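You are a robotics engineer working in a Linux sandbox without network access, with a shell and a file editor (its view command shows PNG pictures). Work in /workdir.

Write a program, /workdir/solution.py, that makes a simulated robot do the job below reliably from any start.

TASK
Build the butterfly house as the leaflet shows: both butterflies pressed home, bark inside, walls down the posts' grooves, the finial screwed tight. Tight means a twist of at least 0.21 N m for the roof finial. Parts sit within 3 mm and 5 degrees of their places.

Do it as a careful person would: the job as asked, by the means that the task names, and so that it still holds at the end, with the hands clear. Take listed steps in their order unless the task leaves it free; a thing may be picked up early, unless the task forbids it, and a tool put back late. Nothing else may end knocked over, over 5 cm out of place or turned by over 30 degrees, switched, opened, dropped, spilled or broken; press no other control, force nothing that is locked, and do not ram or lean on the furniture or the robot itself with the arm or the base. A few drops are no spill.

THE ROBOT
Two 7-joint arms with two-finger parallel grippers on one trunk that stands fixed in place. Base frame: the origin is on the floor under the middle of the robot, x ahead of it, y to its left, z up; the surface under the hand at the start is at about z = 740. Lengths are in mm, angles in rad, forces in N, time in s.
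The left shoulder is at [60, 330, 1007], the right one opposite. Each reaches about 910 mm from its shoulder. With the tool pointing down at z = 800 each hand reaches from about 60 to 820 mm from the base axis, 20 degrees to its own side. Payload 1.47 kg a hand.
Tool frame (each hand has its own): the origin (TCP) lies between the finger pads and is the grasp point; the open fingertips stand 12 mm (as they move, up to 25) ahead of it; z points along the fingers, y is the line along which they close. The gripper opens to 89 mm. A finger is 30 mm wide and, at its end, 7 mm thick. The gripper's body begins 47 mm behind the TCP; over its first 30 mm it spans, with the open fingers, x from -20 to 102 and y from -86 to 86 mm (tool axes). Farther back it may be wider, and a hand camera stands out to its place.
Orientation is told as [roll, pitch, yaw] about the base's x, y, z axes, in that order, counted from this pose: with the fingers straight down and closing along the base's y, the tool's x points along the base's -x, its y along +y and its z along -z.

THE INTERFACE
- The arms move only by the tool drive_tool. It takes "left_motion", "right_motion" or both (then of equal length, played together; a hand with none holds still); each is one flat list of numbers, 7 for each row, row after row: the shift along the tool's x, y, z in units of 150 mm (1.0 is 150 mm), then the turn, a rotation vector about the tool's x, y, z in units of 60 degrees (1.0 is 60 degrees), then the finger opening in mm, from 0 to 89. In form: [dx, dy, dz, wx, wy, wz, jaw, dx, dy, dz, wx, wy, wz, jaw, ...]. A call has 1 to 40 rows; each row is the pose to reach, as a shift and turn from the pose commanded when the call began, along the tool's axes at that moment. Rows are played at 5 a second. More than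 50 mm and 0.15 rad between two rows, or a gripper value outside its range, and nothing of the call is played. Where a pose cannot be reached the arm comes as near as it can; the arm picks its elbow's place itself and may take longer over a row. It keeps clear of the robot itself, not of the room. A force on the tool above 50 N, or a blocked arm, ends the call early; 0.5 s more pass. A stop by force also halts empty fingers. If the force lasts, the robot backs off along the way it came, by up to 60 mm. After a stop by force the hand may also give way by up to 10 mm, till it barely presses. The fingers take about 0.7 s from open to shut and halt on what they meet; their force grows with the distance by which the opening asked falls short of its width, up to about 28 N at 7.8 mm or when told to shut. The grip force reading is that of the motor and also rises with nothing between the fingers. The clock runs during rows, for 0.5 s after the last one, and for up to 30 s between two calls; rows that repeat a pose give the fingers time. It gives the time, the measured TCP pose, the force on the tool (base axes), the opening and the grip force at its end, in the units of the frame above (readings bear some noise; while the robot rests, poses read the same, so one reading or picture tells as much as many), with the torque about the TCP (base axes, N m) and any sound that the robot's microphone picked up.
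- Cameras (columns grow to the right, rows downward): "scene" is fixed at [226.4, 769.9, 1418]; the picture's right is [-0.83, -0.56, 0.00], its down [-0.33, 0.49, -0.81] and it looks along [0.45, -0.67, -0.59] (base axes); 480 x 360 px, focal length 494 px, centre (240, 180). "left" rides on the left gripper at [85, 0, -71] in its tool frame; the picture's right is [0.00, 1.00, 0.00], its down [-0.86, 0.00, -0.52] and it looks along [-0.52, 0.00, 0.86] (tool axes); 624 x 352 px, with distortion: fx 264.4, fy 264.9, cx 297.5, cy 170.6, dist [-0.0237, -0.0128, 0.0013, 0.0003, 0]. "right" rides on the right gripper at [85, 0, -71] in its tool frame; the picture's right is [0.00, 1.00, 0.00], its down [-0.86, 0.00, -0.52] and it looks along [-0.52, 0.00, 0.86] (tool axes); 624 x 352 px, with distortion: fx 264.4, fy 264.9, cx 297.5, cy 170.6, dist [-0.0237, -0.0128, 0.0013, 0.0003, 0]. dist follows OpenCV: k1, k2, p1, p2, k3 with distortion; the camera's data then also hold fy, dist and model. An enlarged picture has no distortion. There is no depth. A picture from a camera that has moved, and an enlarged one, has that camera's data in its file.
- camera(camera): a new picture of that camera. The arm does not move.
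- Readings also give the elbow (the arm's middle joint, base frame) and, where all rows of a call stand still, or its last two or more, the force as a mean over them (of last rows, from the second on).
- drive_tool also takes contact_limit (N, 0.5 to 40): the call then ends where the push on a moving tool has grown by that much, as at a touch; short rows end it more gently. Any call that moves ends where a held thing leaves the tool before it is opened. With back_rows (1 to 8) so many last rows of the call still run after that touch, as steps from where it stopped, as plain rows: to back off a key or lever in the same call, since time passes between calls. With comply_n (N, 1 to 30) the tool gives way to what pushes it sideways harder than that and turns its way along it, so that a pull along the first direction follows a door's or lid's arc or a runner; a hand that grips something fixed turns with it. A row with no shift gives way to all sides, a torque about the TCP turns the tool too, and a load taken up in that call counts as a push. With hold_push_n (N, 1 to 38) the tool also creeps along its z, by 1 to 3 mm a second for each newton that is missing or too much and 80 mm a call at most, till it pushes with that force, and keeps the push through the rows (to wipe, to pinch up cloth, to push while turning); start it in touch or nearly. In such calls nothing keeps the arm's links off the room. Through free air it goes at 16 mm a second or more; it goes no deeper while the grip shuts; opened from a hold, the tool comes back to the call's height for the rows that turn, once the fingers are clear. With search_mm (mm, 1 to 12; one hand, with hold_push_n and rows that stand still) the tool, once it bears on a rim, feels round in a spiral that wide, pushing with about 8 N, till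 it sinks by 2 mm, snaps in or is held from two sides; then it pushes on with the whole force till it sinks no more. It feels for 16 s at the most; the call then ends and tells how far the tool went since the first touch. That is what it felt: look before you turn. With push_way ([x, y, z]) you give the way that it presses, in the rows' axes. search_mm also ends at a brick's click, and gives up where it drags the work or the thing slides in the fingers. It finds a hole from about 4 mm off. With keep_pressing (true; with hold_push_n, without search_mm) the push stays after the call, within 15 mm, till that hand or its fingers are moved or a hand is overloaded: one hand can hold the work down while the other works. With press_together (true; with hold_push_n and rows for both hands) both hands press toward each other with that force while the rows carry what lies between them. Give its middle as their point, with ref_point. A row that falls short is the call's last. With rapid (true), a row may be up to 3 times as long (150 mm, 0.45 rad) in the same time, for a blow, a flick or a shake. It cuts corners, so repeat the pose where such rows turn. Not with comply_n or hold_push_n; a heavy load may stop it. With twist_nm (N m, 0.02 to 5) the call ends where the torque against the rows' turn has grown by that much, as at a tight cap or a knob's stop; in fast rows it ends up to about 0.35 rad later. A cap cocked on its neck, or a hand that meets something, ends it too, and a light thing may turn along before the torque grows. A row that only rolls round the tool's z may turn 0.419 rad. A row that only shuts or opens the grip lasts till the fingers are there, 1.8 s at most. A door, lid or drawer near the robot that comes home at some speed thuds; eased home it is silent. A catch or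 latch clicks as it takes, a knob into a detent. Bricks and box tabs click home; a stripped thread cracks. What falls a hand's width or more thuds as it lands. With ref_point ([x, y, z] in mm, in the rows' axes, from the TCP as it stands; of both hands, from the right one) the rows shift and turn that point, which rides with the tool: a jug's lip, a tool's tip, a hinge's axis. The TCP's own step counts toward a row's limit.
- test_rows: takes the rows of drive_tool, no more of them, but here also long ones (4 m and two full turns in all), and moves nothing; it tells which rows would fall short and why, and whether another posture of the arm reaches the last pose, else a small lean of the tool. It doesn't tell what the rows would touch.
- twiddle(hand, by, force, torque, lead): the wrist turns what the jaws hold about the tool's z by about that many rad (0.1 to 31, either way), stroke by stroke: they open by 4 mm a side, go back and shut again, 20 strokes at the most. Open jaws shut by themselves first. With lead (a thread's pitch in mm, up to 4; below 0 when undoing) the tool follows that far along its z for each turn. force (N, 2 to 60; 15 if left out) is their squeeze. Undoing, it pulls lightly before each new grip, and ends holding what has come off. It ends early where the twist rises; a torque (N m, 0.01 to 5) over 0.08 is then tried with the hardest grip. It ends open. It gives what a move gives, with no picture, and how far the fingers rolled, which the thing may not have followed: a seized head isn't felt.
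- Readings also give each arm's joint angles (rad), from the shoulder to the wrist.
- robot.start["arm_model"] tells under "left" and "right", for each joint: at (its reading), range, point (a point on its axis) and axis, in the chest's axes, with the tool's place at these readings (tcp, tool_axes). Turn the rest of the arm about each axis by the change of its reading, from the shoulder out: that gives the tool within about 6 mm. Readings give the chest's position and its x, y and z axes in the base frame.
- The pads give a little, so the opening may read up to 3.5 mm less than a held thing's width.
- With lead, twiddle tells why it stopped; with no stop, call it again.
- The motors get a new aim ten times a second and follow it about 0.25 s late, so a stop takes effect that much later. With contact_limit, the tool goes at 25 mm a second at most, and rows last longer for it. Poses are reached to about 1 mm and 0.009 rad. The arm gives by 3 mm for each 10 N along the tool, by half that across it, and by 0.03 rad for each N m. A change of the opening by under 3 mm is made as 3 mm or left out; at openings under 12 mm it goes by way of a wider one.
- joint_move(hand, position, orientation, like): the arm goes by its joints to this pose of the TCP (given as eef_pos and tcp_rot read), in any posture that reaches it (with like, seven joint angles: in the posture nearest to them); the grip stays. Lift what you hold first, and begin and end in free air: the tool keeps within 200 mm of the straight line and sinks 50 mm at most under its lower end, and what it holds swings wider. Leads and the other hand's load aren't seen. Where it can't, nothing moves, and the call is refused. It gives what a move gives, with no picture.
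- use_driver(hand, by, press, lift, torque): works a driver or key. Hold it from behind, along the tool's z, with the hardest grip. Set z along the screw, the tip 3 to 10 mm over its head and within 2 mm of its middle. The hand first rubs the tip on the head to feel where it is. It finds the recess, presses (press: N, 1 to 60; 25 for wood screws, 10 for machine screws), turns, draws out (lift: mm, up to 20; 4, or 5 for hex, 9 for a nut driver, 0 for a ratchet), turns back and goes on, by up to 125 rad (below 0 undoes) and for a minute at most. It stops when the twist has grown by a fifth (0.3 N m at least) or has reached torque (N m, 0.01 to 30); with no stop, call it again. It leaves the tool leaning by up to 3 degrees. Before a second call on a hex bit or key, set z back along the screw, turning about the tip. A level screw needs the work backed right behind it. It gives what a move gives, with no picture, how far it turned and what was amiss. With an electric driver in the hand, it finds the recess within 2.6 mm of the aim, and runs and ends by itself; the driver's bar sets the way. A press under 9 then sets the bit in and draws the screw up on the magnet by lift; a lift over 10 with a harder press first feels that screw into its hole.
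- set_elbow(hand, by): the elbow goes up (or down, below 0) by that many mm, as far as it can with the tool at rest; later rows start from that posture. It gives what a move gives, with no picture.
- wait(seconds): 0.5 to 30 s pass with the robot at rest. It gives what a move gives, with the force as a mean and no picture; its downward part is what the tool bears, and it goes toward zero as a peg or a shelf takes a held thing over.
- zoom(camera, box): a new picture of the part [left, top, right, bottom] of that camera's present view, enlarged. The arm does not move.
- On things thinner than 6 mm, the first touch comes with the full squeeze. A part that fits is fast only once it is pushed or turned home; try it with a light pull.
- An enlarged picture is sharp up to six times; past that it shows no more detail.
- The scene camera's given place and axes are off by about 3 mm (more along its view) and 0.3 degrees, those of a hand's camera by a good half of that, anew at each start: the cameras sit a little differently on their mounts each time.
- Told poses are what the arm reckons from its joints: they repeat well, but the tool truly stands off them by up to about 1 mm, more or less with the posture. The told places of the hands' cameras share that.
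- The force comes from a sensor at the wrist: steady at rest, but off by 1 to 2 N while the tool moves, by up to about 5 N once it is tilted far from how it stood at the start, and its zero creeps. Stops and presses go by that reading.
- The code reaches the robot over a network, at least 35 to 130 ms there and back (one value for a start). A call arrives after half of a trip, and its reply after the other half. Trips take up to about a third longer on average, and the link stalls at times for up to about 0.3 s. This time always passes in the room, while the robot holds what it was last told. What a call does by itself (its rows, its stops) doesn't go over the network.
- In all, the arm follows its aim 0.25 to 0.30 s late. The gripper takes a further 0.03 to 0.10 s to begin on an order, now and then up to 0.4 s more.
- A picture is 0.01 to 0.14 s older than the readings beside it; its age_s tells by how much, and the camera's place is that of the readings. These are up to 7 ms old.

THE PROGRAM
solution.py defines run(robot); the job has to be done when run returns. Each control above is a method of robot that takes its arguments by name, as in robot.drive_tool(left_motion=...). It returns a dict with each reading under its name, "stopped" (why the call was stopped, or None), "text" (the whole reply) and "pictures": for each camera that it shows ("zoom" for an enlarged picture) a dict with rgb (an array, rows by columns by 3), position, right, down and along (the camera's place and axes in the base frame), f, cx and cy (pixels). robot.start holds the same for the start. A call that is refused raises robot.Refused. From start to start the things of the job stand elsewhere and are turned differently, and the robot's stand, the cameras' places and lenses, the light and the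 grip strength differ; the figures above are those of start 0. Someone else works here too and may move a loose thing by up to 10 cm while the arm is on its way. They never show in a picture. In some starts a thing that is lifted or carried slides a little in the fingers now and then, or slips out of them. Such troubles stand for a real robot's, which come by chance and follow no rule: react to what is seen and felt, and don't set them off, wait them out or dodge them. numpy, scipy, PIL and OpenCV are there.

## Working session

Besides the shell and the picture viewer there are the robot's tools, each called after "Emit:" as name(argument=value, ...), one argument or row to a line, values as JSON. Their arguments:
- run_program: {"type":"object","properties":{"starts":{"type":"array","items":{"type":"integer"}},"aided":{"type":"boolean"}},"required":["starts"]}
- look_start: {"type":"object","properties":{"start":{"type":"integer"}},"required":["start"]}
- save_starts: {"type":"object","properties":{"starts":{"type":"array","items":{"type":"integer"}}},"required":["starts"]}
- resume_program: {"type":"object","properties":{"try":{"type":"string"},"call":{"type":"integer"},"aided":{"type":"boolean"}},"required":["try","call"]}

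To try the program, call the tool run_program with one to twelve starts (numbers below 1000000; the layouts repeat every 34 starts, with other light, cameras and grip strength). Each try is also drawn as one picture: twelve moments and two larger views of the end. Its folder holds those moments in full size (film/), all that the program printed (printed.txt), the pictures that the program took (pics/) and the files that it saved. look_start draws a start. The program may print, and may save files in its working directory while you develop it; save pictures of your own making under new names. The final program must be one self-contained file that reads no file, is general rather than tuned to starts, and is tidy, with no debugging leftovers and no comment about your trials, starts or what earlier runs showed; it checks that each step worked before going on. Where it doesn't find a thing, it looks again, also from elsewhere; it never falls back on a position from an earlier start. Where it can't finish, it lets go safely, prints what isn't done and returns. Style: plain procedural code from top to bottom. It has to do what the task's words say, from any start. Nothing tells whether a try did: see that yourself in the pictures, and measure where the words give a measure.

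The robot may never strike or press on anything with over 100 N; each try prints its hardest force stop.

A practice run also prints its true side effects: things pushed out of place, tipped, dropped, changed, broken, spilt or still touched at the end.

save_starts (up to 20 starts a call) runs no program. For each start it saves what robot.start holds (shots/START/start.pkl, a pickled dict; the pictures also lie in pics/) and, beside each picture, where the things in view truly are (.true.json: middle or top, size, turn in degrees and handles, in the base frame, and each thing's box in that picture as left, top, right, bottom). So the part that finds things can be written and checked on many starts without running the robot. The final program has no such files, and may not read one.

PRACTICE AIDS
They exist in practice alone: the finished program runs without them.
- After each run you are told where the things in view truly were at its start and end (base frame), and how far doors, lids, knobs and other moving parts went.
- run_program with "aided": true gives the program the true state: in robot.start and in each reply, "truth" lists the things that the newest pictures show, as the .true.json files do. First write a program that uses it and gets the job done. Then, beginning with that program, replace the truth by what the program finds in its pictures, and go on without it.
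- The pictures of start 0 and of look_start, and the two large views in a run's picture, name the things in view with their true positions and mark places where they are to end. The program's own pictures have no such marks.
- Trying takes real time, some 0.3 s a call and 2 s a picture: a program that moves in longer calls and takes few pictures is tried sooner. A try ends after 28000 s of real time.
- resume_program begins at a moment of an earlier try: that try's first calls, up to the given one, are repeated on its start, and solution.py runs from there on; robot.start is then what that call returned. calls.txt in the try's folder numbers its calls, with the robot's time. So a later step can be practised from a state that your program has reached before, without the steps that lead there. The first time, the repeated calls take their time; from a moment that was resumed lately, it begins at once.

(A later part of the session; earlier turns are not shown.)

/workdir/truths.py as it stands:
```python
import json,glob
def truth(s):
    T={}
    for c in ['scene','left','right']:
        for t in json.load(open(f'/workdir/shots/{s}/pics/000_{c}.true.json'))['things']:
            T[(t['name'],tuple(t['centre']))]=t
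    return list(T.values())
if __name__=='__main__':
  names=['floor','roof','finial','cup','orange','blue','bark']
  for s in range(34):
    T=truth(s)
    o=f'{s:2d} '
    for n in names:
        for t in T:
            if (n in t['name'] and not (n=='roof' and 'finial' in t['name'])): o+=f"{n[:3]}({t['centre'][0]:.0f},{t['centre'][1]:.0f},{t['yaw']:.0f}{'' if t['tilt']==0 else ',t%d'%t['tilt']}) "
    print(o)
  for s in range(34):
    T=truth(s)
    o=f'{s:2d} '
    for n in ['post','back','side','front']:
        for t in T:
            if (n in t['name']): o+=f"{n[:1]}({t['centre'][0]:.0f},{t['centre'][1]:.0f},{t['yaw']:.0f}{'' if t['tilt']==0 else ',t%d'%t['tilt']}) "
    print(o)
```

```bash
cd /workdir && cat src/g_hands.py
```

```text
# ---------------------------------------------------------------- taking and leaving a part

# Where a hand looks from at the rod, as the part that it holds will hide it; along the tool's axes.
PEEKS = {"roof": ((0, 140, 5), (0, -140, 5)), "finial": ((0, 0, -15),)}
ROD_END = list(itertools.product((-25, 25), (-25, 25), (205, 250)))
GIVE = 0.3


def refit_held(thing, views):
    """Fits the pose of a part in the fingers, in which it may have slid or swung. Tells whether it is there."""
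    U, known = tool(thing["held"]), blockers(thing)
    axes, pads = np.kron(np.eye(2), U[:3, :3]), at(U, (0, 0, 12))
    down = U[2, 1] * U[:3, 1] - Z
    best = None
    for wider, slide, swung in ((1, 0, 0), (4, 0, 0), (4, 9, 0), (4, 18, 0), (4, 0, 15), (4, 0, -15), (4, 0, 32), (4, 0, -32)):
        if best is None or best["match"] < (0.65 if swung else 0.8 if slide else 0.9):
            errors = axes @ np.diag([1.5 * wider, 1, 1.5 * wider, 0.7 * DEG, 2 * wider * DEG, 1.5 * DEG])
            T = shifted(turned(U @ thing["grip"], swung * DEG * U[:3, 1], pads), slide * down)
            fit = fit_edges(SHAPES[thing["kind"]], T, errors, views, known, pads, 2)
            best = fit if best is None or fit["match"] > best["match"] + 0.02 and fit["length"] > best["length"] / 2 else best
    if best["match"] > 0.45:
        thing["grip"] = inv(U) @ best["pose"]
    return best["match"] > 0.45


def trim(hand, goal, point):
    """Steers the tool until a point that it carries is where it would be with the tool at this pose."""
    for _ in range(3):
        steer(hand, goal, speed=25, contact_limit=6)
        rest()
        if norm((at(tool(hand), point) - at(goal, point))[:2]) < 0.5:
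            break


def holds(hand, width):
    return abs(float(reading(hand, "finger_gap")) - width) < 3.5


def check_grip(thing):
    if not holds(thing["held"], thing["grasp"]["width"]):
        lose(thing)
        raise Trouble(f"the {thing['kind']} slipped out of the fingers")


def check_base(base, views):
    if not refit(base, views):
        lose(base)
        raise Trouble(f"the {base['kind']} is not where it was")


def look_closely(thing, hand):
    """Notes a part's pose anew, and that of what it sits in, from a hand that is near it."""
    kind, base = thing["kind"], thing["base"]
    views = close_views(hand, kind, thing["pose"])
    if base:
        refit(base, views[:1] + [zoom(hand, at(base["pose"], SHAPES[base["kind"]]["corners"][:8]), 1.1)])
    elif not at_rest(thing)[1] and sees(OTHER[hand], thing["pose"][:3, 3]):
        views = close_views(OTHER[hand], kind, thing["pose"])[:1] + views
    if not refit(thing, views):
        lose(thing)
        raise Trouble(f"the {kind} is not where it was")
    return views


def take(thing, way, watched):
    """Looks at a part from close by, grips it and lifts it. Tells whether it was still where the plan had it."""
    hand, grasp, kind = way["hand"], way["grasp"], thing["kind"]
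    park(OTHER[hand], (watched + thing["pose"][:3, 3]) / 2)
    set_gap(hand, grasp["open"])
    travel(hand, way["postures"][1])
    views = look_closely(thing, hand)
    rivals = twins(kind, thing["pose"]) if kind not in BIG else []
    if len(rivals) > 1:
        fits = [fit_edges(SHAPES[kind], T, doubt(1, 1, 1), views, blockers(thing), searches=1) for T in rivals]
        if best_fit(fits)["match"] > fits[0]["match"] + 0.04:
            seat_in(thing, thing["base"], best_fit(fits)["pose"])
            return False
    T = alike(kind, thing["pose"], way["pose"])
    there, back, raised = path = tool_path(grasp, T, way["place"]["sunk"] + RISE)
    distance, angle = apart(back, tool(hand))
    if distance > 15 or angle > 12 or room_for(grasp, path, obstacles(thing, *members(thing))) < -1.2:
        return False
    steer(hand, back, speed=60)
    rest()
    arrived = steer(hand, there, contact_limit=5)
    if arrived or apart(tool(hand), there)[0] < 2.5:
        set_gap(hand, 0)
    if NOW["gap"][hand] or not holds(hand, grasp["width"]):
        set_gap(hand, grasp["open"])
        glide(hand, back)
        thing["failed"] += ((hand, grasp["number"]),)
        raise Trouble(f"the fingers did not get hold of the {kind}")
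    thing.update(held=hand, grip=inv(tool(hand)) @ T, grasp=grasp, base=None)
    glide(hand, raised, speed=60)
    check_grip(thing)
    return True


def watch(hand, points):
    """Takes a free hand to where its camera sees these points best, across the other camera's line of sight."""
    middle, known = points.mean(0), blockers(load(OTHER[hand])) + arm_blockers(OTHER[hand])
    across = unit(at(tool(OTHER[hand]), CAMERA[:3, 3]) - middle)

    def merit(T):
        eye = at(T, CAMERA[:3, 3])
        return (1 - hidden(points, eye, known).mean()) * min(1, 1.3 * norm(np.cross(unit(eye - middle), across)))

    stands = [facing((x, SIDE[hand] * y, 1120), middle) for x, y in ((420, 490), (640, 380), (330, 260), (680, 170), (500, 100))]
    now = merit(tool(hand)) * (unit(middle - tool(hand)[:3, 3]) @ (tool(hand) @ CAMERA)[:3, 2] > 0.92)
    for T in sorted(stands, key=merit, reverse=True):
        if now > 0.7 or merit(T) < now + 0.15:
            break
        if clearance(placed(T, riders(hand)), obstacles() + arm_things(OTHER[hand]), 60.0) > 50:
            with contextlib.suppress(Trouble):
                go_to(hand, T)
                break


def side_view(hand, base, points):
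    """A view of a seat from the other hand, its camera's place set right by what the seat is in."""
    view = zoom(hand, points, 1.3)
    fit = fit_edges(model_of(base), base["pose"], doubt(2.5, 0.25, 0.25), [view], blockers(base, *members(base)), points.mean(0), 2)
    if fit["match"] < 0.5 or fit["length"] < 200:
        return []
    from_base = view["from base"] @ fit["pose"] @ inv(base["pose"])
    return [dict(view, eye=inv(from_base)[:3, 3], **{"from base": from_base})]


def line_up(thing, way):
    """Brings a held part right over its seat, by sight. Returns the seat's pose."""
    hand, kind, base, sunk = way["hand"], thing["kind"], way["place"]["base"], way["place"]["sunk"]
    for _ in range(4):
        rest()
        check_grip(thing)
        now = tool(hand) @ thing["grip"]
        foot = foot_of(kind, now)
        joint = np.r_[foot, foot - (20 * Z if not base else (now - base["pose"] @ way["seat"])[2, 3] * Z - (sunk - 5) * Z)]
        views = [zoom(hand, np.r_[joint, at(now, SHAPES[kind]["corners"])], 1.15)]
        if base:
            if SHAPES[kind]["size"] > 100:
                views.append(zoom(hand, joint, 1.4))
            if kind not in PEEKS:
                check_base(base, views + [zoom(hand, at(base["pose"], SHAPES[base["kind"]]["corners"][:8]), 1.1)])
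            watch(OTHER[hand], np.r_[foot, foot + 15 * Z, foot - 9 * Z])
            views += [dict(view, stand=views[0]["stand"]) for view in side_view(OTHER[hand], base, joint)]
        if not refit_held(thing, views):
            raise Trouble(f"the {kind} does not sit in the fingers as it should")
        now = tool(hand) @ thing["grip"]
        T = alike(kind, origin(base) @ way["seat"], now)
        hover = shifted(T, (sunk + 10) * Z)
        distance, angle = apart(hover, now)
        path = tool_path(held_grasp(thing), shifted(T, way["drop"] * Z), sunk + RISE - way["drop"])
        if distance > RISE + 30 or angle > 25 or room_for(held_grasp(thing), path, obstacles()) < -1.5:
            raise Trouble(f"the {kind} has to be brought to its place anew")
        if distance < 4 and angle < 2:
            return T
        steer(hand, hover @ inv(thing["grip"]), speed=25, contact_limit=6)
        if not base:
            return T
    raise Trouble(f"the {kind} could not be lined up")


def press(hand, force, rows=5):
    """Pushes straight down with a force."""
    play(hand, [NOW["aim"][hand]] * rows, hold_push_n=force, push_way=(-tool(hand)[2, :3]).tolist())


def push_felt(hand):
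    rest()
    return reading(hand, "ft_force")[2]


def lower(thing, way, T):
    """Lowers a held part into its seat; where it meets the rim, it tries again a little to the side."""
    hand, sunk, drop = way["hand"], way["place"]["sunk"], way["drop"]
    unloaded = push_felt(hand)

    def move(height, aside, **options):
        return steer(hand, shifted(T, (*aside, height)) @ inv(thing["grip"]), **options)

    def offset():
        return (tool(hand) @ thing["grip"] - T)[:3, 3]

    if not sunk:
        move(-6, (0, 0), speed=10, contact_limit=3)
    else:
        sight, rim = unit((T[:3, 3] - at(tool(hand), CAMERA[:3, 3]))[:2]), sunk
        inside = sunk - (2.5 if thing["kind"] == "finial" else 5)
        for along, across in ((0, 0), (1.2, 0), (-1.2, 0), (0.5, 1.2), (-0.5, -1.2), (2.4, 0), (-2.4, 0)):
            aside = along * sight + across * sight[::-1] * (-1, 1)
            trim(hand, shifted(T, (*aside, rim + 3)) @ inv(thing["grip"]), thing["grip"][:3, 3])
            move(sunk - 7, aside, speed=6, contact_limit=3)
            check_grip(thing)
            if offset()[2] > inside:
                press(hand, 6)
            if offset()[2] < inside:
                break
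            rim = max(sunk, offset()[2])
            move(rim + 3, offset()[:2], speed=25)
        else:
            return False
        if thing["kind"] == "finial":
            return True
        if offset()[2] > drop + 12:
            move(drop + 6, offset()[:2], contact_limit=5)
        move(drop or -1.5, offset()[:2], speed=8, contact_limit=4)
        for _ in range(3):
            if offset()[2] > drop + 3:
                press(hand, 8)
    check_grip(thing)
    push = push_felt(hand) - unloaded
    if push > 4:
        glide(hand, shifted(NOW["aim"][hand], GIVE * (push - 2) * Z))
    return offset()[2] < drop + (40 if drop else 6)


def let_go(thing, base, T):
    """Opens the fingers, draws them back and looks where the part has come to rest."""
    hand, kind = thing["held"], thing["kind"]
    height = (tool(hand) @ thing["grip"] - T)[2, 3]
    set_gap(hand, thing["grasp"]["open"])
    seat_in(thing, base, T)
    glide(hand, NOW["aim"][hand] @ pose((0, 0, -BACK_OFF)), speed=80)
    if kind in WALLS and base and base["kind"] == "floor":
        views = close_views(hand, kind, T)
        refit(base, views)
        fits = [fit_edges(SHAPES[kind], shifted(thing["pose"], k * height * Z), doubt(0.7, 0.3, 0.5, 5), views, blockers(thing),
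                          searches=2) for k in (0, 0.5, 1)]
        fit = max(fits, key=lambda fit: fit["match"] + 0.05 * (fit is fits[0]))
        if fit["match"] < 0.4:
            lose(thing)
            raise Trouble(f"the {kind} is not in its grooves")
        seat_in(thing, base, fit["pose"])
    elif not is_fixed(thing):
        look_closely(thing, hand)


def carry(thing, way):
    """Carries a held part to a place and lowers it. Returns its pose there."""
    hand, kind, base, height = way["hand"], thing["kind"], way["place"]["base"], way["place"]["sunk"] + RISE
    hover = shifted(origin(base) @ way["seat"], height * Z) @ inv(thing["grip"])
    peeks = PEEKS.get(kind) if base else None
    arms = np.concatenate([follow(hand, way["postures"][2:], hover @ pose(peek)) for peek in peeks or [(0, 0, 0)]])
    if not np.isfinite(arms).any():
        raise Trouble(f"the {kind} cannot be brought there as it is held")
    travel(hand, arms[np.nan_to_num(strain(arms) + arms[:, 0] * 0, nan=np.inf, posinf=99).argmin()])
    if peeks:
        check_base(base, [zoom(hand, at(base["pose"], corners), 1.2) for corners in (model_of(base)["corners"], ROD_END)])
        steer(hand, shifted(base["pose"] @ way["seat"], height * Z) @ inv(thing["grip"]), speed=80)
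    T = line_up(thing, way)
    NOW["heard"] = ""
    if not lower(thing, way, T):
        steer(hand, shifted(T, height * Z) @ inv(thing["grip"]), speed=60)
        raise Trouble(f"the {kind} would not go in")
    return T


def put_down(thing):
    """Lowers a held part on to a free spot of the table, however it hangs, and lets go."""
    hand = thing["held"]
    start, others = tool(hand), obstacles() + arm_things(OTHER[hand])
    height = start[2, 3] - lowest(hand) + TABLE + 20
    poses = np.array([pose((x, y, height), start[:3, :3]) for x in range(470, 760, 25) for y in range(-450, 451, 25)])
    balls = placed(poses, riders(hand)[::3])
    merit = clearance(balls, others, 70.0, -np.inf) - norm(poses[:, :3, 3] - start[:3, 3]) / 10 - 99 * (balls[..., 0].min(1) < 380)
    for T in poses[np.argsort(-merit)[:40:4]]:
        with contextlib.suppress(Trouble):
            go_to(hand, T)
            break
    steer(hand, shifted(tool(hand), (TABLE - 25 - lowest(hand)) * Z), speed=15, contact_limit=4)
    set_gap(hand, thing["grasp"]["open"])
    lose(thing)
    glide(hand, NOW["aim"][hand] @ pose((0, 0, -BACK_OFF)), speed=60)


def push_home(thing, home, top, force):
    """Pushes on a part's top with the shut fingertips, until it snaps in or the force is reached.

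    Returns how far the part then stands above its home."""
    finger = dict(tool=pose((0, 0, top + tip_reach(0)), DOWN), width=0, open=0, cost=0, number=None)
    seat, above = inv(thing["pose"]) @ home, max(0, (thing["pose"] - home)[2, 3])
    ways = [way_at(thing, dict(poses=[home @ yawed(turn)], base=None, sunk=above + 10, drops=(0,)), hand, finger)
            for turn in range(0, 360, 30) for hand in HANDS]
    way = min(filter(None, ways), default=None,
              key=lambda way: way["cost"] + norm(way["postures"][2] - reading(way["hand"], "joint angles")))
    if way is None:
        raise Trouble(f"no hand can press on the {thing['kind']}")
    hand, floor = way["hand"], thing["base"]
    seat = inv(floor["pose"]) @ way["pose"] @ finger["tool"]
    park(OTHER[hand], home[:3, 3])
    set_gap(hand, 0)
    travel(hand, way["postures"][2])
    check_base(floor, [zoom(hand, at(floor["pose"], SHAPES["floor"]["corners"][:8]), 1.1)])
    there = floor["pose"] @ seat
    steer(hand, shifted(there, (above + 12) * Z), contact_limit=5)
    unloaded, NOW["heard"] = push_felt(hand), ""
    steer(hand, shifted(there, -4 * Z), speed=12, contact_limit=3)
    for _ in range(24):
        snapped = "snap" in NOW["heard"]
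        if push_felt(hand) - unloaded > force - 5:
            break
        glide(hand, shifted(NOW["aim"][hand], -2 * Z))
        if snapped:
            break
    above = (tool(hand) - there)[2, 3]
    steer(hand, shifted(there, (max(0, above) + BACK_OFF) * Z), speed=80)
    return above
```

```bash
cd /workdir && cat src/h_build.py; cat dev.py; cat tmp/sol_full.py; cat show.sh seg.sh edit.py
```

```text
# ---------------------------------------------------------------- the job

TIGHT = 0.3


def open_seats(step, floor):
    return [seat for seat in step if not any(t["done"] and norm((t["seat"] - seat[1])[:3, 3]) < 8 for t in members(floor))]


def is_over(thing, seat, floor):
    """Whether a part is in this seat of the floor, though it may still have to be sent home."""
    kind, middle = thing["kind"], SHAPES[thing["kind"]]["middle"]
    if thing["base"] is not floor or kind != seat[0]:
        return False
    home = alike(kind, seat[1], thing["seat"])
    x, y, z = at(thing["seat"], middle) - at(home, middle)
    aside, above = (5, 125) if kind in WALLS else {"finial": (5, 14), "roof": (4, 4.5)}.get(kind, (2.5, 4.5))
    return np.hypot(x, y) < aside and z < above and apart(home, thing["seat"])[1] < (8 if kind == "finial" else 4)


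def note_done(thing, seat, floor):
    seat_in(thing, floor, floor["pose"] @ alike(seat[0], seat[1], inv(floor["pose"]) @ thing["pose"]))
    thing["done"] = True


def next_route(seats, floor):
    """The part to move next, its seat and its route. Parts that can go straight to a seat come first, and the far posts."""
    held = [t for t in NOW["things"] if t["held"]]
    if all(seat[0] == "post" for seat in seats):
        seats = sorted(seats, key=lambda seat: -sum(norm((t["pose"] - floor["pose"] @ seat[1])[:3, 3])
                                                    for t in things_of("post") if not t["done"] and t["pose"] is not None))
    for direct in (True, False):
        for seat in seats:
            routes = [(thing, seat, route(thing, goal_for(seat, floor), direct)) for thing in held or things_of(seat[0])
                      if thing["kind"] == seat[0] and not thing["done"] and thing["pose"] is not None
                      and is_free(thing, floor["pose"] @ seat[1], floor)]
            routes = [r for r in routes if r[2]]
            if routes:
                return min(routes, key=lambda r: sum(map(cost, r[2])))
    return None


def in_the_way(floor, T):
    """The small parts that lie where the floor would."""
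    return [t for t in obstacles(floor) if t["kind"] in SMALL and t["base"] is None
            and clearance(placed(t["pose"], part_balls(t["kind"])), [dict(floor, pose=T)], 20.0, -np.inf) < 14]


def move_aside(thing, reserved):
    """The best move that puts a part out of the way, if it can be so that it is ready for its last move."""
    last = [(hand, grasp) for hand in HANDS for grasp in grasps(thing["kind"]) if will_do(thing["kind"], grasp)]
    places = standing_places(thing, reserved)
    ready = [place for place in places if any(way_at(thing, place, *hold) for hold in last)]
    return min(moves_to(thing, ready) or moves_to(thing, places + lying_places(thing, reserved)), key=cost, default=None)


def rehearse(floor, T):
    """Plans the job with the floor at this pose. Returns how many seats would stay open, and the moves that lay it there."""
    saved, moves, missed = [dict(t) for t in NOW["things"]], [], 0
    for thing in in_the_way(floor, T) + [floor] if T is not floor["pose"] else ():
        move = move_aside(thing, dict(floor, pose=T)) if thing is not floor \
            else min(moves_to(floor, [spot("floor", T, None, 0)]), key=cost, default=None)
        if move is None:
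            missed = np.inf
            break
        moves.append((thing, *move))
        seat_in(thing, move[1]["place"]["base"], move[1]["pose"])
    for step in STEPS if not missed else ():
        while found := next_route(open_seats(step, floor), floor):
            set_pose(found[0], T @ found[1][1])
            note_done(*found[:2], floor)
        missed += len(open_seats(step, floor))
    for thing, state in zip(NOW["things"], saved):
        thing.update(state)
    return missed, moves


def floor_spots(floor):
    """Spots for the floor, those first at which both hands can work well."""
    outline = np.array([(x, y, 12, 0) for x in range(-72, 73, 9) for y in range(-132, 67, 9)
                        if abs(x) == 72 or y in (-132, 66) or x % 36 == (y + 105) % 36 == 0], float)
    grid = np.array(list(itertools.product(range(490, 620, 10), range(-200, 221, 15), range(-180, 180, 10))))
    poses = np.array([yawed(yaw, (x, y, TABLE)) for x, y, yaw in grid])
    balls, others = placed(poses, outline), obstacles(floor, *members(floor))
    room = clearance(balls, [t for t in others if t["kind"] not in SMALL], 70.0, -np.inf)
    costs = np.abs(grid[:, 0] - 530) / 25 + np.abs(np.abs(grid[:, 2]) - 90) / 20 + 60 / room.clip(1) \
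        + norm(poses[:, :3, 3] - floor["pose"][:3, 3]) / 150 + norm(poses[:, :3, 0] - floor["pose"][:3, 0]) / 3
    for thing in others:
        if thing["kind"] in SMALL:
            costs += 1.5 * (clearance(balls, [thing], 20.0, -np.inf) < 15)
    costs[(room < 10) | (balls[..., 0].min(1) < 410)] = np.inf
    while np.isfinite(costs.min()):
        best = poses[costs.argmin()]
        yield best
        costs[(norm(poses[:, :3, 3] - best[:3, 3]) < 35) & (poses[:, :3, 0] @ best[:3, 0] > 0.93)] = np.inf


def site_floor(floor):
    """Lays the floor where the hands can reach all of the house."""
    missed, moves = rehearse(floor, floor["pose"])
    best = (missed + 0.5 * (floor["pose"][0, 3] > 595 and "site" not in NOW), moves)
    for T in itertools.islice(floor_spots(floor), 12):
        if best[0] > 0 and not things_of("roof")[0]["done"]:
            best = min(best, rehearse(floor, T), key=lambda option: option[0])
    for thing, pick, drop in best[1]:
        if not take(thing, pick, drop["pose"][:3, 3]):
            return
        let_go(thing, drop["place"]["base"], carry(thing, drop))
        if apart(thing["pose"], drop["pose"])[0] > 12:
            return
    NOW["site"] = floor["pose"]


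def screw_on(thing):
    """Turns the finial down the rod until it is tight."""
    raise NotImplementedError


def send_home(thing, seat, floor):
    """Presses a part that is in its seat all the way down."""
    kind, home = thing["kind"], floor["pose"] @ alike(seat[0], seat[1], thing["seat"])
    if kind in BUTTERFLIES:
        if push_home(thing, home, 55.5, 44) > 1.5 and "snap" not in NOW["heard"]:
            raise Trouble(f"the {kind} did not snap in")
    elif kind in WALLS and (thing["pose"] - home)[2, 3] > 2.5:
        if push_home(thing, home, 149, 15) > 2.5:
            raise Trouble(f"the {kind} sticks in its grooves")
    note_done(thing, seat, floor)


def make_move(seats, floor):
    """Takes one part one move nearer to its seat."""
    for thing, seat in itertools.product(members(floor), seats):
        if not thing["done"] and thing["kind"] != "finial" and is_over(thing, seat, floor):
            return send_home(thing, seat, floor)
    found = next_route(seats, floor)
    if found is None:
        NOW.pop("site")
        for thing in NOW["things"]:
            thing["failed"] = ()
        raise Trouble("no part can be brought to its seat")
    thing, seat, ((pick, drop), *later) = found
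    if thing["held"]:
        park(OTHER[thing["held"]], drop["pose"][:3, 3])
    elif not take(thing, pick, drop["pose"][:3, 3] + drop["place"]["sunk"] * Z):
        return
    T = carry(thing, drop)
    if not later and thing["kind"] == "finial":
        screw_on(thing)
    thing["done"] = not later and (thing["kind"] == "finial" or thing["kind"] in BUTTERFLIES and "snap" in NOW["heard"])
    let_go(thing, drop["place"]["base"], T)


def work_on(seats, floor, troubles):
    """Makes the next move, after clearing up what the last troubles have left."""
    for thing in filter(None, map(load, HANDS)):
        check_grip(thing)
        thing["pose"] = tool(thing["held"]) @ thing["grip"]
        if not lost():
            thing["failed"] += ((thing["held"], thing["grasp"]["number"]),)
    if (troubles or lost()) and not look_for_lost() and any(t["kind"] in ("floor", *(s[0] for s in seats)) for t in lost()):
        raise Trouble("not found: " + ", ".join(t["kind"] for t in lost()))
    sited = "site" in NOW and apart(NOW["site"], floor["pose"])[0] < 15
    for thing in filter(None, map(load, HANDS)):
        if "site" not in NOW or troubles > 3:
            return put_down(thing)
    if sited or any(map(load, HANDS)):
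        make_move(seats, floor)
    else:
        site_floor(floor)


def build():
    """Works through the leaflet, for as long as it gets on."""
    floor, troubles, idle, most = things_of("floor")[0], 0, 0, 0
    while idle < 16 and (seats := next(filter(None, (open_seats(step, floor) for step in STEPS)), None)):
        try:
            work_on(seats, floor, troubles)
            troubles = 0
        except Trouble as trouble:
            print(f"{trouble}; trying again")
            troubles += 1
        done = sum(t["done"] for t in NOW["things"])
        idle, most = (idle + 1) * (done <= most), max(done, most)


def begin(robot):
    NOW.clear()
    NOW.update(robot=robot, read=dict(robot.start), things=[], heard="", wood={}, gauged=set(), **{"at rest": True})
    NOW.update(aim={hand: tool(hand) for hand in HANDS}, gap=dict.fromkeys(HANDS, 89), mount=dict.fromkeys(HANDS, np.zeros(3)))
    add_thing("leaflet", pose((LEAFLET, 0, TABLE)))
    add_thing("floor")
    for kind, stock in STOCK.items():
        rack = add_thing(kind)
        for part, (_, seat) in zip(stock, SEATS[kind]):
            add_thing(part, None, rack, seat)
    for kind in ("roof", *BUTTERFLIES, "cup", "finial"):
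        add_thing(kind)
import sys,os,json,time
sys.path.insert(0,'/workdir')
import glob as _g
for _f in sorted(_g.glob('/workdir/src/*.py')): exec(compile(open(_f).read(),_f,'exec'))
from ortho import load as load_pic
from mont import mont
np.set_printoptions(precision=2,suppress=True,linewidth=170)
def V(f,corr=(0,0,0)):
    c=load_pic(f);return make_view(c,tuple(np.round(c['position']/3)),corr)
def draw(view,items,blockers=[],scale=1,im=None):
    im=cv2.resize(view['rgb'][...,::-1],None,fx=scale,fy=scale,interpolation=cv2.INTER_CUBIC) if im is None else im
    for model,T in items:
        p,px,n,l=visible_edges(model,T,view,blockers+view['blockers'],most=900)
        if not len(p): continue
        w,s=edge_peaks(view,px,n,7);ok=(s*np.exp(-.5*(w/1.2)**2)).max(1)>.3
        for q,o in zip(px,ok): cv2.circle(im,tuple(np.rint(((q+.5)*scale-.5)*8).astype(int)),5,(0,255,0) if o else (255,0,255),-1,cv2.LINE_AA,3)
    return im
def ypr(T):
    return np.r_[T[:3,3],Rotation.from_matrix(T[:3,:3]).as_euler('ZYX')/DEG]
import pickle
SURV=[0,4,5,6,9,17,22,27,32]
def survey_data(s):
    vs,tr=pickle.load(open(f'/workdir/runs/011_start{s}/views.pkl','rb'))
    for v in vs:
        v['smooth']=cv2.GaussianBlur(v['rgb'].astype(np.float32),(0,0),0.7);v['blockers']=[(gripper_solids(round(v['gap']))[:-3],v['tool'],1.5)]
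    return vs,tr
def remount(v,corr):
    C=shifted(inv(v['from base']),inv(v['from base'])[:3,:3]@corr);return dict(v,eye=C[:3,3],**{'from base':inv(C)})
KIND={'butterfly house floor':'floor','grooved corner post':'post','plain back wall':'back wall','one-slot side wall':'side wall','three-slot front wall':'front wall','bark strip':'bark','butterfly house roof':'roof','copper nectar cup':'cup','roof finial':'finial','orange stem butterfly':'orange butterfly','blue stem butterfly':'blue butterfly'}
def true_pose(t):
    k=KIND[t['name']];c=np.array(t['centre'])
    mid={'floor':(0,-33,122),'post':(0,0,80.5),'bark':(0,0,62.5),'roof':(0,0,34.5),'cup':(0,0,14),'finial':(0,0,20)}.get(k,(0,0,74.5) if 'wall' in k else (0,2,29.5))
    R=rot(Z*(t['yaw']+(90 if k=='bark' else 0))*DEG)
    if 'butterfly' in k or t['tilt']>30: R=R@rot(X*t['tilt']*DEG)
    T=pose(c,R)@pose(-np.array(mid))
    if k in('floor','roof','cup') and t['tilt']==0 and abs(T[2,3]-740)<1.1: T[2,3]=740
    return k,T
@functools.cache
def tiles_of(s):
    vs,tr=survey_data(s);o={}
    for h in HANDS:
        c=mount_error([v for v in vs if v['hand']==h and v['tag']=='cal'][0])
        o[h]=[remount(v,c) for v in vs if v['hand']==h and v['tag'] in('full','tile','cal')]
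    return o,[true_pose(t) for t in tr]
def ortho_m(views,T,ru,rv,s=3,g=10):
    a=np.arange(ru[0],ru[1],1/s);b=np.arange(rv[1],rv[0],-1/s)
    P=at(T,np.stack(np.broadcast_arrays(a[None],b[:,None],0.),-1));im=np.zeros(P.shape[:2]+(3,),np.uint8)
    for v in sorted(views,key=lambda v:v['f']):
        px=project(v,P)[0];ok=in_picture(v,px);im[ok]=cv2.remap(v['rgb'][...,::-1],px.astype(np.float32),None,cv2.INTER_CUBIC)[ok]
    ov=im.copy()
    for x in range(int(np.ceil(ru[0]/g))*g,int(ru[1]),g):
        i=int(round((x-ru[0])*s));cv2.line(ov,(i,0),(i,len(b)),(255,255,0),1)
        if x%(2*g)==0: cv2.putText(im,str(x),(i+1,10),0,.33,(0,0,255),1)
    for y in range(int(np.ceil(rv[0]/g))*g,int(rv[1]),g):
        i=int(round((rv[1]-y)*s));cv2.line(ov,(0,i),(len(a),i),(255,255,0),1);cv2.putText(im,str(y),(0,i-1),0,.33,(0,0,255),1)
    return cv2.addWeighted(im,.75,ov,.25,0)
def true_racks(tr):
    W=[T for k,T in tr if 'wall' in k];P=[T for k,T in tr if k=='post'];B=sorted([T for k,T in tr if k=='bark'],key=lambda T:-T[1,3]);o={}
    F=[T for k,T in tr if k=='front wall'][0];Bk=[T for k,T in tr if k=='back wall'][0];d=(Bk-F)[:3,3]
    c=np.mean([T[:3,3] for T in W],0);o['wall rack']=yawed(np.arctan2(d[1],d[0])/DEG-np.arctan2(100,-104)/DEG,(*c[:2],740))
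    P=sorted(P,key=lambda T:T[1,3]);d=(P[-1]-P[0])[:3,3];c=np.mean([T[:3,3] for T in P],0);o['post rack']=yawed(np.arctan2(d[1],d[0])/DEG,(*c[:2],740))
    d=(B[1]-B[0])[:3,3];o['bark rack']=yawed(np.arctan2(d[1],d[0])/DEG,(*B[0][:2,3],740))@pose((91,0,0))
    return o
ALL=("leaflet","floor","wall rack","bark rack","post rack","roof","side wall","side wall","back wall","front wall","post","post","post","post","bark","bark","orange butterfly","blue butterfly","cup","finial")
def versus(thing,tr):
    "distance of the middle and angle to the nearest true pose"
    k=thing['kind'];c=[T for j,T in tr if j==k]
    if not c or thing['pose'] is None: return (0,0)
    m=SHAPES[k]['middle'];T=thing['pose'];U=min(c,key=lambda U:norm(at(U,m)-at(T,m)))
    n={'roof':4,'cup':72,'bark':2,'post rack':2,'wall rack':2}.get(k,2 if 'wall' in k else 1)
    return norm(at(U,m)-at(T,m)),(min(apart(U,T@yawed(360*i/n))[1] for i in range(n)) if k!='finial' else abs(np.arccos(T[2,2])-np.arccos(U[2,2]))/DEG)
def world(tr):
    "things from a truth list"
    NOW['things']=[];tr=[true_pose(t) for t in tr if t['name'] in KIND];R={}
    for k,T in true_racks(tr).items(): R[k]=add_thing(k);R[k]['pose']=T@pose((0,2.5,0)) if k=='wall rack' else T
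    add_thing('leaflet',pose((868,0,740)))
    for k,T in tr:
        t=add_thing(k);seat_in(t,R.get('wall rack' if k in WALLS else k+' rack'),T)
LOGF=[None]
def log(*a):
    if LOGF[0] is None: LOGF[0]=open('log.txt','w')
    print('%6.1f'%NOW['read']['t'],*a,file=LOGF[0],flush=True)
def start_no(): return int(os.path.basename(os.getcwd()).split('start')[1]) if 'start' in os.getcwd() else int(os.environ.get('START',0))
def status(h):
    r=NOW['read'];return f"{h[0]} at {ypr(tool(h))[:3].round(1)} gap {r[h+'_finger_gap']} f {r[h+'_ft_force']} m {r[h+'_moment']}"
STD=('t','text','pictures','truth','stopped','chest position','chest axes')
TRUTH={};COUNT=[0]
def spy(pictures=True):
    "log calls and fits; save overlays"
    g=globals();_order=g['order'];_fit=g['fit_edges']
    def order(control,**a):
        r=_order(control,**a);COUNT[0]+=1
        if r.get('truth'): TRUTH['now']=r['truth']
        if control!='zoom':
            h=a.get('hand') or ('left' if 'left_motion' in a else 'right' if 'right_motion' in a else TRUTH.get('hand','left'));TRUTH['hand']=h
            ex={k:v for k,v in r.items() if k not in STD and not k.startswith(('left_','right_','stopped')) and 'joints allow' not in k}
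            log('#%d'%COUNT[0],control[:5],{k:v for k,v in a.items() if 'motion' not in k and k not in('hand','position','orientation','like','push_way')} or '',status(h),(r.get('stopped') or '').split(':')[-1][:45],ex or '')
        return r
    def fit_edges(model,T0,errors,views,blockers,about=None,searches=1):
        f=_fit(model,T0,errors,views,blockers,about,searches);who=sys._getframe(1);name=who.f_code.co_name
        if name=='<listcomp>' or name=='<genexpr>': who=sys._getframe(2);name=who.f_code.co_name
        if name=='fit_anew': who=sys._getframe(2);name=who.f_code.co_name
        if name in('refit','refit_held','is_gone','side_view','let_go'):
            th=who.f_locals.get('thing') or who.f_locals['base'];k=th['kind'];tr=[true_pose(t) for t in TRUTH.get('now',[]) if KIND.get(t['name'])==k];d=''
            if tr:
                m=SHAPES[k]['middle'];U=min((T for _,T in tr),key=lambda U:norm(at(U,m)-at(f['pose'],m)));d='vs truth %s'%(at(f['pose'],m)-at(U,m)).round(1)
            n=COUNT[0];log('   FIT',name,k,'m%.2f'%f['match'],'len%d'%f['length'],'moved %.1f mm %.1f deg'%apart(T0,f['pose']),ypr(f['pose']).round(1),'err',error_at(f,f['pose'][:3,3]).round(2),d)
            if pictures:
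                os.makedirs('fits',exist_ok=True)
                pickle.dump(dict(kind=k,T0=T0,fit=f,errors=errors,about=about,views=[{a:b for a,b in v.items() if a not in('smooth','shares','blockers')}|dict(bl=[(b[1],len(b[0])) for b in v['blockers']]) for v in views],things=[(t['kind'],t['pose'] if not t['held'] else tool(t['held'])@t['grip'],t is th,t['base'] is th) for t in NOW['things']]),open(f'fits/{n:04d}_{name}_{k.replace(" ","")}.pkl','wb'))
                cv2.imwrite(f'fits/{n:04d}_{name}_{k.replace(" ","")}.jpg',np.vstack([draw(v,[(model,f['pose'])],blockers) for v in views]),[1,85])
        return f
    g['order']=order;g['fit_edges']=fit_edges
def gauge():
    for h in HANDS:
        set_gap(h,89);e=mount_error(take_view(h,(130,200,470,352)));log('mount',h,e)
        if e is not None: NOW['mount'][h]=e

def sheet(run,names,cols=2,out='tmp/a.png',scale=1):
    "names: 'prefix:index' of overlay strips"
    ims=[]
    for n in names:
        n,_,i=n.partition(':');f=sorted(_g.glob(f'/workdir/runs/{run}/fits/*{n}*.jpg'))[0];im=cv2.imread(f);k=im.shape[0]//350
        ims+=[im[350*j:350*j+350] for j in ([int(c) for c in i] if i else range(k)) if j<k]
    ims+=[ims[0]*0]*(-len(ims)%cols)
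    im=np.vstack([np.hstack(ims[i:i+cols]) for i in range(0,len(ims),cols)]);cv2.imwrite('/workdir/'+out,cv2.resize(im,None,fx=scale,fy=scale,interpolation=cv2.INTER_AREA))
def rec(run,name):
    "a saved fit: kind, T0, fit, views, things"
    r=pickle.load(open(sorted(_g.glob(f'/workdir/runs/{run}/fits/*{name}*.pkl'))[0],'rb'))
    for v in r['views']:
        v['smooth']=cv2.GaussianBlur(v['rgb'].astype(np.float32),(0,0),0.7);v['blockers']=[(gripper_solids(round(v['gap']))[:-3],v['tool'],1.5)]+[(gripper_solids(40),T,2.) for T,n in v['bl'][1:2]]
    r['known']=[(SHAPES[k]['solids'],T,1.) for k,T,me,member in r['things'] if T is not None and not me and not member and k!='leaflet'];return r
def shrink(v,point,most=6):
    k=most/(v['f']/norm(point-v['eye']))
    if k>=1: return v
    w,h=int(624*k),int(350*k);k=w/624;rgb=cv2.resize(v['rgb'],None,fx=k,fy=k,interpolation=cv2.INTER_AREA)
    return dict(v,rgb=rgb,smooth=cv2.GaussianBlur(rgb.astype(np.float32),(0,0),0.7),f=v['f']*k,centre=(v['centre']+.5)*k-.5)
def narrate():
    "log the main events"
    g=globals()
    def wrap(name,before=None,after=None):
        f=g[name]
        def w(*a,**k):
            if before: log(*before(*a))
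            try: r=f(*a,**k)
            except Trouble as e:
                if name=='work_on': log('TROUBLE',e)
                raise
            if after: log(*after(r,*a))
            return r
        g[name]=w
    wrap('work_on');wrap('put_down',lambda t:('NOTE put down',t['kind']));wrap('push_home',None,lambda r,t,*a:('PUSHED',t['kind'],round(r,1),NOW['heard']));wrap('note_done',None,None)
    wrap('travel',None,lambda r,h,q:('   travelled, posture off %.2f'%np.abs(reading(h,'joint angles')-q).max(),));wrap('settle_in',None,lambda r,t,T:('NOTE found',t['kind'],ypr(T).round(),t['base'] and t['base']['kind'],'vs truth %.1f mm %.1f deg'%versus(t,[true_pose(x) for x in TRUTH.get('now',[]) if x['name'] in KIND])))
    wrap('take',lambda t,w,x:('MOVE',t['kind'],w['hand'],w['grasp']['lean'],w['grasp']['width'],ypr(t['pose']).round()),lambda r,*a:('took',) if r else('NOTE not taken',))
    wrap('lower',None,lambda r,t,w,T:('LEFT',r,((tool(w['hand'])@t['grip'])-T)[:3,3].round(1),w['place']['base'] and w['place']['base']['kind'],'drop',w['drop']))
    wrap('let_go',None,lambda r,t,b,T:('SEAT',ypr(t['seat'] if b else t['pose']).round(1)) if t['pose'] is not None else('NOT SEEN',))
    wrap('rehearse',None,lambda r,f,T:('NOTE rehearse',ypr(T)[[0,1,3]].round(),r[0],[m[0]['kind'] for m in r[1]]))
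    wrap('lose',lambda t:('NOTE lost',t['kind']))
    _fw=g['find_way']
    def find_way(*a):
        r=_fw(*a)
        if r is None: pickle.dump(a,open(f'noway{start_no()}_{COUNT[0]}.pkl','wb'));log('NOTE no way',a[0],ypr(forward(a[0],a[1])[7]).round(),ypr(forward(a[0],a[2])[7]).round())
        return r
    g['find_way']=find_way
import sys,os; sys.path.insert(0,'/workdir')
import dev as D
from dev import *
from truths import truth
def tr(h,kind='roof finial'):
    f=things_of('finial')[0];p=things_of('floor')[0]['pose']
    zoom(h,at(p,[(-30,-30,220),(30,30,280)]));a=[(t['centre'],t['yaw'],t['tilt']) for t in TRUTH.get('now',[]) if t['name']==kind]
    zoom(OTHER[h],at(p,SHAPES['floor']['corners']));return a,[(t['centre'],t['yaw']) for t in TRUTH.get('now',[]) if 'floor' in t['name']]
def screw_on(thing):
    h=thing['held'];log('TWIDDLE before',tr(h))
    for i in range(12):
        r=D.order('twiddle',hand=h,by=6.3,lead=1.5,force=15)
        NOW['aim'][h]=tool(h);NOW['gap'][h]=37
        log('TWIDDLE',[l for l in r['text'].split('\n') if not l.startswith(('left_','right_','chest','t:'))],tr(h))
        if r['stopped'] or tool(h)[2,3]<TABLE+233+3+tip_reach(29)-2: break
    for i in range(3):
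        a=NOW['aim'][h];D.glide(h,a@yawed(-35));D.set_gap(h,0);a=NOW['aim'][h]
        D.play(h,[a]*3+[a@yawed(4*k) for k in range(1,18)],hold_push_n=12,twist_nm=.3)
        D.rest();log('TWIDDLE tighten',status(h),NOW['read']['stopped'],tr(h))
        D.set_gap(h,40);D.glide(h,a@yawed(35))
    thing['grip']=inv(tool(h))@things_of('floor')[0]['pose']@STEPS[-1][0][1]
def run(robot):
    D.begin(robot);D.spy();D.narrate();D.screw_on=screw_on
    if os.environ.get('START'):
        D.world(truth(D.start_no()%34));D.look_for_lost=lambda:True
    if D.start_no()==1: D.STEPS=STEPS[-1:]
    D.build()
    log('NOTE left open',[t['kind'] for t in NOW['things'] if not t['done']])
    for h in HANDS: D.park(h)
#!/bin/bash
# show.sh run  : the main events
grep -E "MOVE|PUSHED|TWIDDLE|LEFT|TROUBLE|NO ROUTE|NOT SEEN|SEAT|heard|NOTE" runs/$1/log.txt | sed -E "s/ f \[.*m \[[^]]*\]//" | cut -c1-${2:-130}
#!/bin/bash
sed -E 's/ m \[[^]]*\]//; s/the force on the tool changed by as much as/STOP/; s/\{.contact_limit.: ([0-9])\}/c\1/; s/ err \[[^]]*\]//; s/ +/ /g' runs/$1/log.txt | awk -v a=$2 -v b=$3 '$1>=a && $1<=b' | cut -c1-${4:-150}
def sub(f,*pairs):
    s=open('/workdir/src/'+f).read()
    for a,b in zip(pairs[::2],pairs[1::2]):
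        assert s.count(a)==1,(f,a,s.count(a));s=s.replace(a,b)
    open('/workdir/src/'+f,'w').write(s)
```

```bash
cd /workdir && cat solution.py; ls runs | tail -12; grep -h TWIDDLE runs/018*/log.txt | cut -c1-420 | head -20; grep -h "TWIDDLE" runs/017_start1/log.txt | cut -c1-420 | head -12; cat smoke.py t23.py
```

```text
import sys,os,pickle; sys.path.insert(0,'/workdir')
import dev as D
from dev import *
P=yawed(116,(539,76,740))
def tr():
    zoom('right',at(P,[(-30,-30,220),(30,30,280)]));a=[(t['centre'][2],t['yaw']) for t in TRUTH.get('now',[]) if t['name']=='roof finial']
    zoom('left',at(P,SHAPES['floor']['corners']));return a,[t['yaw'] for t in TRUTH.get('now',[]) if 'floor' in t['name']]
def steps(h,n,by,most):
    o=[]
    for i in range(n):
        D.play(h,[NOW['aim'][h]@yawed(by)]);D.rest();m=reading(h,'moment')[2];o.append('%.1f/%.2f'%(ypr(tool(h))[3],m)+('!'+NOW['heard'] if NOW['heard'] else ''))
        if abs(m)>most: break
    log('STEPS',by,' '.join(o),tr())
def run(robot):
    robot.start['pictures']=pickle.load(open('/workdir/shots/0/start.pkl','rb'))['pictures']
    D.begin(robot);D.spy();h='right';log('BEFORE',tr())
    r=D.order('twiddle',hand=h,by=12,lead=1.0,force=15,torque=.3);NOW['aim'][h]=tool(h)
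    log('TWIDDLE',[l for l in r['text'].split('\n') if not l.startswith(('left_','right_','chest','t:'))],tr())
    D.set_gap(h,0);steps(h,14,.8,.55);D.set_gap(h,40);log('OPEN',tr());D.set_gap(h,0);steps(h,20,-.8,.9);D.set_gap(h,40);log('OPEN',tr())
    D.set_gap(h,0);steps(h,30,1.5,.55);D.set_gap(h,40);log('OPEN',tr())
014_start3
015_start0
015_start3
016_start0
016_start2
016_start4
016_start5
017_start0
017_start1
017_start2
017_start3
018_start0
1451.2 TWIDDLE ['fingers rolled: 5.812', 'strokes: 5', 'stopped: the twist at the wrist rose to the torque asked for'] ([(992.0, 102.0)], [114.0])
 360.2 TWIDDLE before ([([569.0, 455.0, 998.0], -33.0, 0)], [([581.0, 424.0, 862.0], 22.0)])
 389.6 TWIDDLE ['fingers rolled: 6.301', 'strokes: 3'] ([([570.0, 455.0, 997.0], -34.0, 0)], [([581.0, 424.0, 862.0], 21.0)])
 419.1 TWIDDLE ['fingers rolled: 6.301', 'strokes: 3'] ([([571.0, 454.0, 996.0], -35.0, 0)], [([582.0, 423.0, 862.0], 19.0)])
 448.2 TWIDDLE ['fingers rolled: 6.301', 'strokes: 3'] ([([571.0, 455.0, 995.0], -36.0, 0)], [([581.0, 423.0, 862.0], 17.0)])
 477.3 TWIDDLE ['fingers rolled: 6.301', 'strokes: 3'] ([([573.0, 456.0, 994.0], -37.0, 0)], [([582.0, 424.0, 862.0], 16.0)])
 506.9 TWIDDLE ['fingers rolled: 6.301', 'strokes: 3'] ([([576.0, 456.0, 993.0], -38.0, 0)], [([584.0, 424.0, 862.0], 14.0)])
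 536.3 TWIDDLE ['fingers rolled: 6.301', 'strokes: 3'] ([([572.0, 455.0, 992.0], -39.0, 0)], [([575.0, 422.0, 862.0], 4.0)])
 580.1 TWIDDLE ['fingers rolled: 6.301', 'strokes: 5'] ([([571.0, 456.0, 992.0], -33.0, 0)], [([583.0, 425.0, 862.0], 21.0)])
 634.2 TWIDDLE ['fingers rolled: 6.301', 'strokes: 8'] ([([569.0, 457.0, 992.0], 2.0, 0)], [([597.0, 439.0, 862.0], 56.0)])
 663.6 TWIDDLE ['fingers rolled: 6.301', 'strokes: 3'] ([([569.0, 457.0, 992.0], 35.0, 0)], [([602.0, 457.0, 862.0], 89.0)])
 692.8 TWIDDLE ['fingers rolled: 6.301', 'strokes: 3'] ([([569.0, 458.0, 992.0], 38.0, 0)], [([602.0, 460.0, 862.0], 92.0)])
 737.0 TWIDDLE ['fingers rolled: 6.301', 'strokes: 5'] ([([569.0, 459.0, 992.0], 70.0, 0)], [([596.0, 477.0, 862.0], 124.0)])
"runs the job against the kinematic stand-in with fits that always agree"
import dev,mock,os,sys,runpy,numpy as np,time,pickle
from truths import truth
dev.fit_edges=lambda m,T0,e,v,b,about=None,searches=1: dict(pose=T0,match=.9,errors=e,about=T0[:3,3],length=999)
dev.holds=lambda h,w: dev.NOW['gap'][h]==0
dev.look_for_lost=lambda:True
dev.screw_on=lambda t:None
os.chdir('/workdir/tmp');dev.spy(False);dev.narrate()
for n in sys.argv[1:] or ['0']:
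    os.environ['START']=n;dev.LOGF[0]=open(f'smoke{n}.txt','w');t=time.time();dev.begin(mock.Robot(int(n)));dev.world(truth(int(n)))
    if os.environ.get('SITED'): dev.NOW['things']=pickle.load(open(f'sited{n}.pkl','rb'));dev.NOW['site']=dev.things_of('floor')[0]['pose']
    dev.build();print(n,'%.0fs'%(time.time()-t),'sim %.0f'%dev.NOW['read']['t'],[t['kind'] for t in dev.NOW['things'] if not t['done'] and t['kind'] not in('leaflet','floor',*dev.SEATS)],flush=True)
"why a seat has no way"
import dev
from dev import *
s=int(sys.argv[1]);kind=sys.argv[2];NOW['things']=pickle.load(open(f'tmp/sited{s}.pkl','rb'));fl=things_of('floor')[0]
for step in STEPS:
    seat=[x for x in step if x[0]==kind]
    if seat: break
    for x in step:
        t=[t for t in things_of(x[0]) if not t['done']][0];set_pose(t,fl['pose']@x[1]);note_done(t,x,fl)
th=things_of(kind)[0];pl=goal_for(seat[0],fl);others=obstacles(th);print(ypr(fl['pose']))
for g in grasps(kind):
    for T in pl['poses']:
        if (T@g['tool'])[2,2]>.2: continue
        for d in pl['drops'][::2]:
            p=tool_path(g,shifted(T,d*Z),pl['sunk']+RISE-d);r=room_for(g,p,others)
            if r>-8:
                c=[room_for(g,p,[o]) for o in others];print(g['number'],g['lean'],d,ypr(p[0])[:4].round(),'room %.1f'%r,others[np.argmin(c)]['kind'],[h[0] for h in HANDS if reach(h,p,others)],[h[0] for h in HANDS if reach(h,p,[])],[h[0] for h in HANDS if reach(h,p[:2],[])])
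```

```bash
cd /workdir && grep -E "STEPS|OPEN|BEFORE|twidd" runs/018_start0/log.txt | cut -c1-700; ls runs/018_start0; cat runs/018_start0/printed.txt | tail -20; grep -E "twidd" runs/017_start0/log.txt | cut -c1-250; grep TWIDDLE runs/017_start0/log.txt | cut -c1-300
```

```text
1404.4 BEFORE ([(993.0, 107.0)], [116.0])
1450.2 #3 twidd {'by': 12, 'lead': 1.0, 'force': 15, 'torque': 0.3} r at [538.   77.2 999.5] gap 43.2 f [0.6, 0.7, 0.2] m [-0.11, 0.1, -0.02] the twist at the wrist rose to the torque ask {'fingers rolled': 5.812, 'strokes': 5}
1477.8 STEPS 0.8 30.3/0.14 29.7/0.20 28.8/0.26 28.0/0.24 27.3/0.28 26.3/0.27 25.7/0.29 24.8/0.28 23.9/0.23 23.4/0.30 22.4/0.29 21.8/0.29 20.8/0.24 20.1/0.28 ([(992.0, 95.0)], [113.0])
1479.9 OPEN ([(992.0, 95.0)], [113.0])
1517.8 STEPS -0.8 20.1/-0.13 20.9/-0.09 21.7/-0.17 22.4/-0.19 23.0/-0.24 23.7/-0.27 24.7/-0.23 25.4/-0.22 26.2/-0.27 26.9/-0.24 27.9/-0.25 28.5/-0.19 29.3/-0.28 30.1/-0.22 30.9/-0.26 31.7/-0.22 32.5/-0.25 33.6/-0.23 34.3/-0.22 35.0/-0.20 ([(992.0, 105.0)], [114.0])
1519.9 OPEN ([(992.0, 106.0)], [114.0])
1576.2 STEPS 1.5 34.6/0.23 32.8/0.22 31.7/0.16 30.1/0.23 28.4/0.28 27.0/0.28 25.6/0.24 24.0/0.22 22.5/0.27 20.8/0.21 19.8/0.25 18.1/0.29 16.5/0.23 14.8/0.26 13.7/0.25 12.1/0.24 10.4/0.22 9.1/0.21 7.5/0.24 5.7/0.19 4.6/0.21 2.8/0.17 1.2/0.09 -0.1/0.10 -1.5/0.14 -3.2/0.14 -5.0/0.10 -6.3/0.11 -7.7/0.11 -9.4/0.09 ([(992.0, 91.0)], [111.0])
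1578.3 OPEN ([(992.0, 91.0)], [111.0])
calls.txt
film
film.png
log.txt
pics
printed.txt
solution.py
1289.2 #1110 twidd {'by': 6.3, 'lead': 1.5, 'force': 15} r at [ 540.    76.  1005.2] gap 42.2 f [0.5, 0.7, 0.4] m [-0.09, 0.09, -0.01]  {'fingers rolled': 6.301, 'strokes': 3}
1318.1 #1114 twidd {'by': 6.3, 'lead': 1.5, 'force': 15} r at [ 539.3   76.7 1004.2] gap 42.2 f [1.0, 0.6, 0.5] m [-0.09, 0.17, -0.01]  {'fingers rolled': 6.301, 'strokes': 3}
1346.8 #1118 twidd {'by': 6.3, 'lead': 1.5, 'force': 15} r at [ 540.    77.  1004.1] gap 42.2 f [0.7, 0.8, 0.4] m [-0.12, 0.12, -0.02]  {'fingers rolled': 6.301, 'strokes': 3}
1375.7 #1122 twidd {'by': 6.3, 'lead': 1.5, 'force': 15} r at [ 539.6   77.  1002.4] gap 42.2 f [0.6, 0.7, 0.4] m [-0.1, 0.1, -0.02]  {'fingers rolled': 6.301, 'strokes': 3}
1404.4 #1126 twidd {'by': 6.3, 'lead': 1.5, 'force': 15} r at [ 539.1   76.5 1000.7] gap 42.2 f [0.4, 0.5, 0.3] m [-0.07, 0.07, -0.02]  {'fingers rolled': 6.301, 'strokes': 3}
1439.7 #1130 twidd {'by': 6.3, 'lead': 1.5, 'force': 15} r at [538.8  76.5 999.2] gap 42.9 f [0.5, 0.5, 0.0] m [-0.07, 0.08, -0.02]  {'fingers rolled': 6.301, 'strokes': 3}
1269.8 TWIDDLE before ([([542.0, 75.0, 998.0], 116.0, 0)], [([572.0, 89.0, 862.0], 114.0)])
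1290.2 TWIDDLE ['fingers rolled: 6.301', 'strokes: 3'] ([([540.0, 76.0, 997.0], 114.0, 0)], [([570.0, 90.0, 862.0], 115.0)])
1319.2 TWIDDLE ['fingers rolled: 6.301', 'strokes: 3'] ([([539.0, 76.0, 996.0], 113.0, 0)], [([569.0, 90.0, 862.0], 115.0)])
1347.9 TWIDDLE ['fingers rolled: 6.301', 'strokes: 3'] ([([539.0, 76.0, 995.0], 111.0, 0)], [([569.0, 91.0, 862.0], 115.0)])
1376.7 TWIDDLE ['fingers rolled: 6.301', 'strokes: 3'] ([([540.0, 77.0, 994.0], 109.0, 0)], [([569.0, 91.0, 862.0], 116.0)])
1405.4 TWIDDLE ['fingers rolled: 6.301', 'strokes: 3'] ([([539.0, 77.0, 993.0], 107.0, 0)], [([569.0, 91.0, 862.0], 116.0)])
1440.8 TWIDDLE ['fingers rolled: 6.301', 'strokes: 3'] ([([539.0, 77.0, 992.0], 109.0, 0)], [([569.0, 91.0, 862.0], 116.0)])
1447.4 TWIDDLE tighten r at [540.5  76.8 997.7] gap 28.4 f [0.3, 0.3, 0.5] m [-0.03, 0.13, -0.25] None ([([539.0, 76.0, 992.0], 107.0, 0)], [([569.0, 91.0, 862.0], 116.0)])
1456.9 TWIDDLE tighten r at [540.9  76.7 997.7] gap 28.7 f [0.4, 0.9, 0.1] m [-0.1, 0.08, -0.15] None ([([539.0, 76.0, 992.0], 103.0, 0)], [([568.0, 91.0, 862.0], 116.0)])
1464.6 TWIDDLE tighten r at [539.6  77.2 998.2] gap 28.4 f [0.0, -0.1, 0.2] m [-0.02, 0.12, -0.06] None ([([539.0, 76.0, 992.0], 102.0, 0)], [([569.0, 91.0, 862.0], 116.0)])
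```

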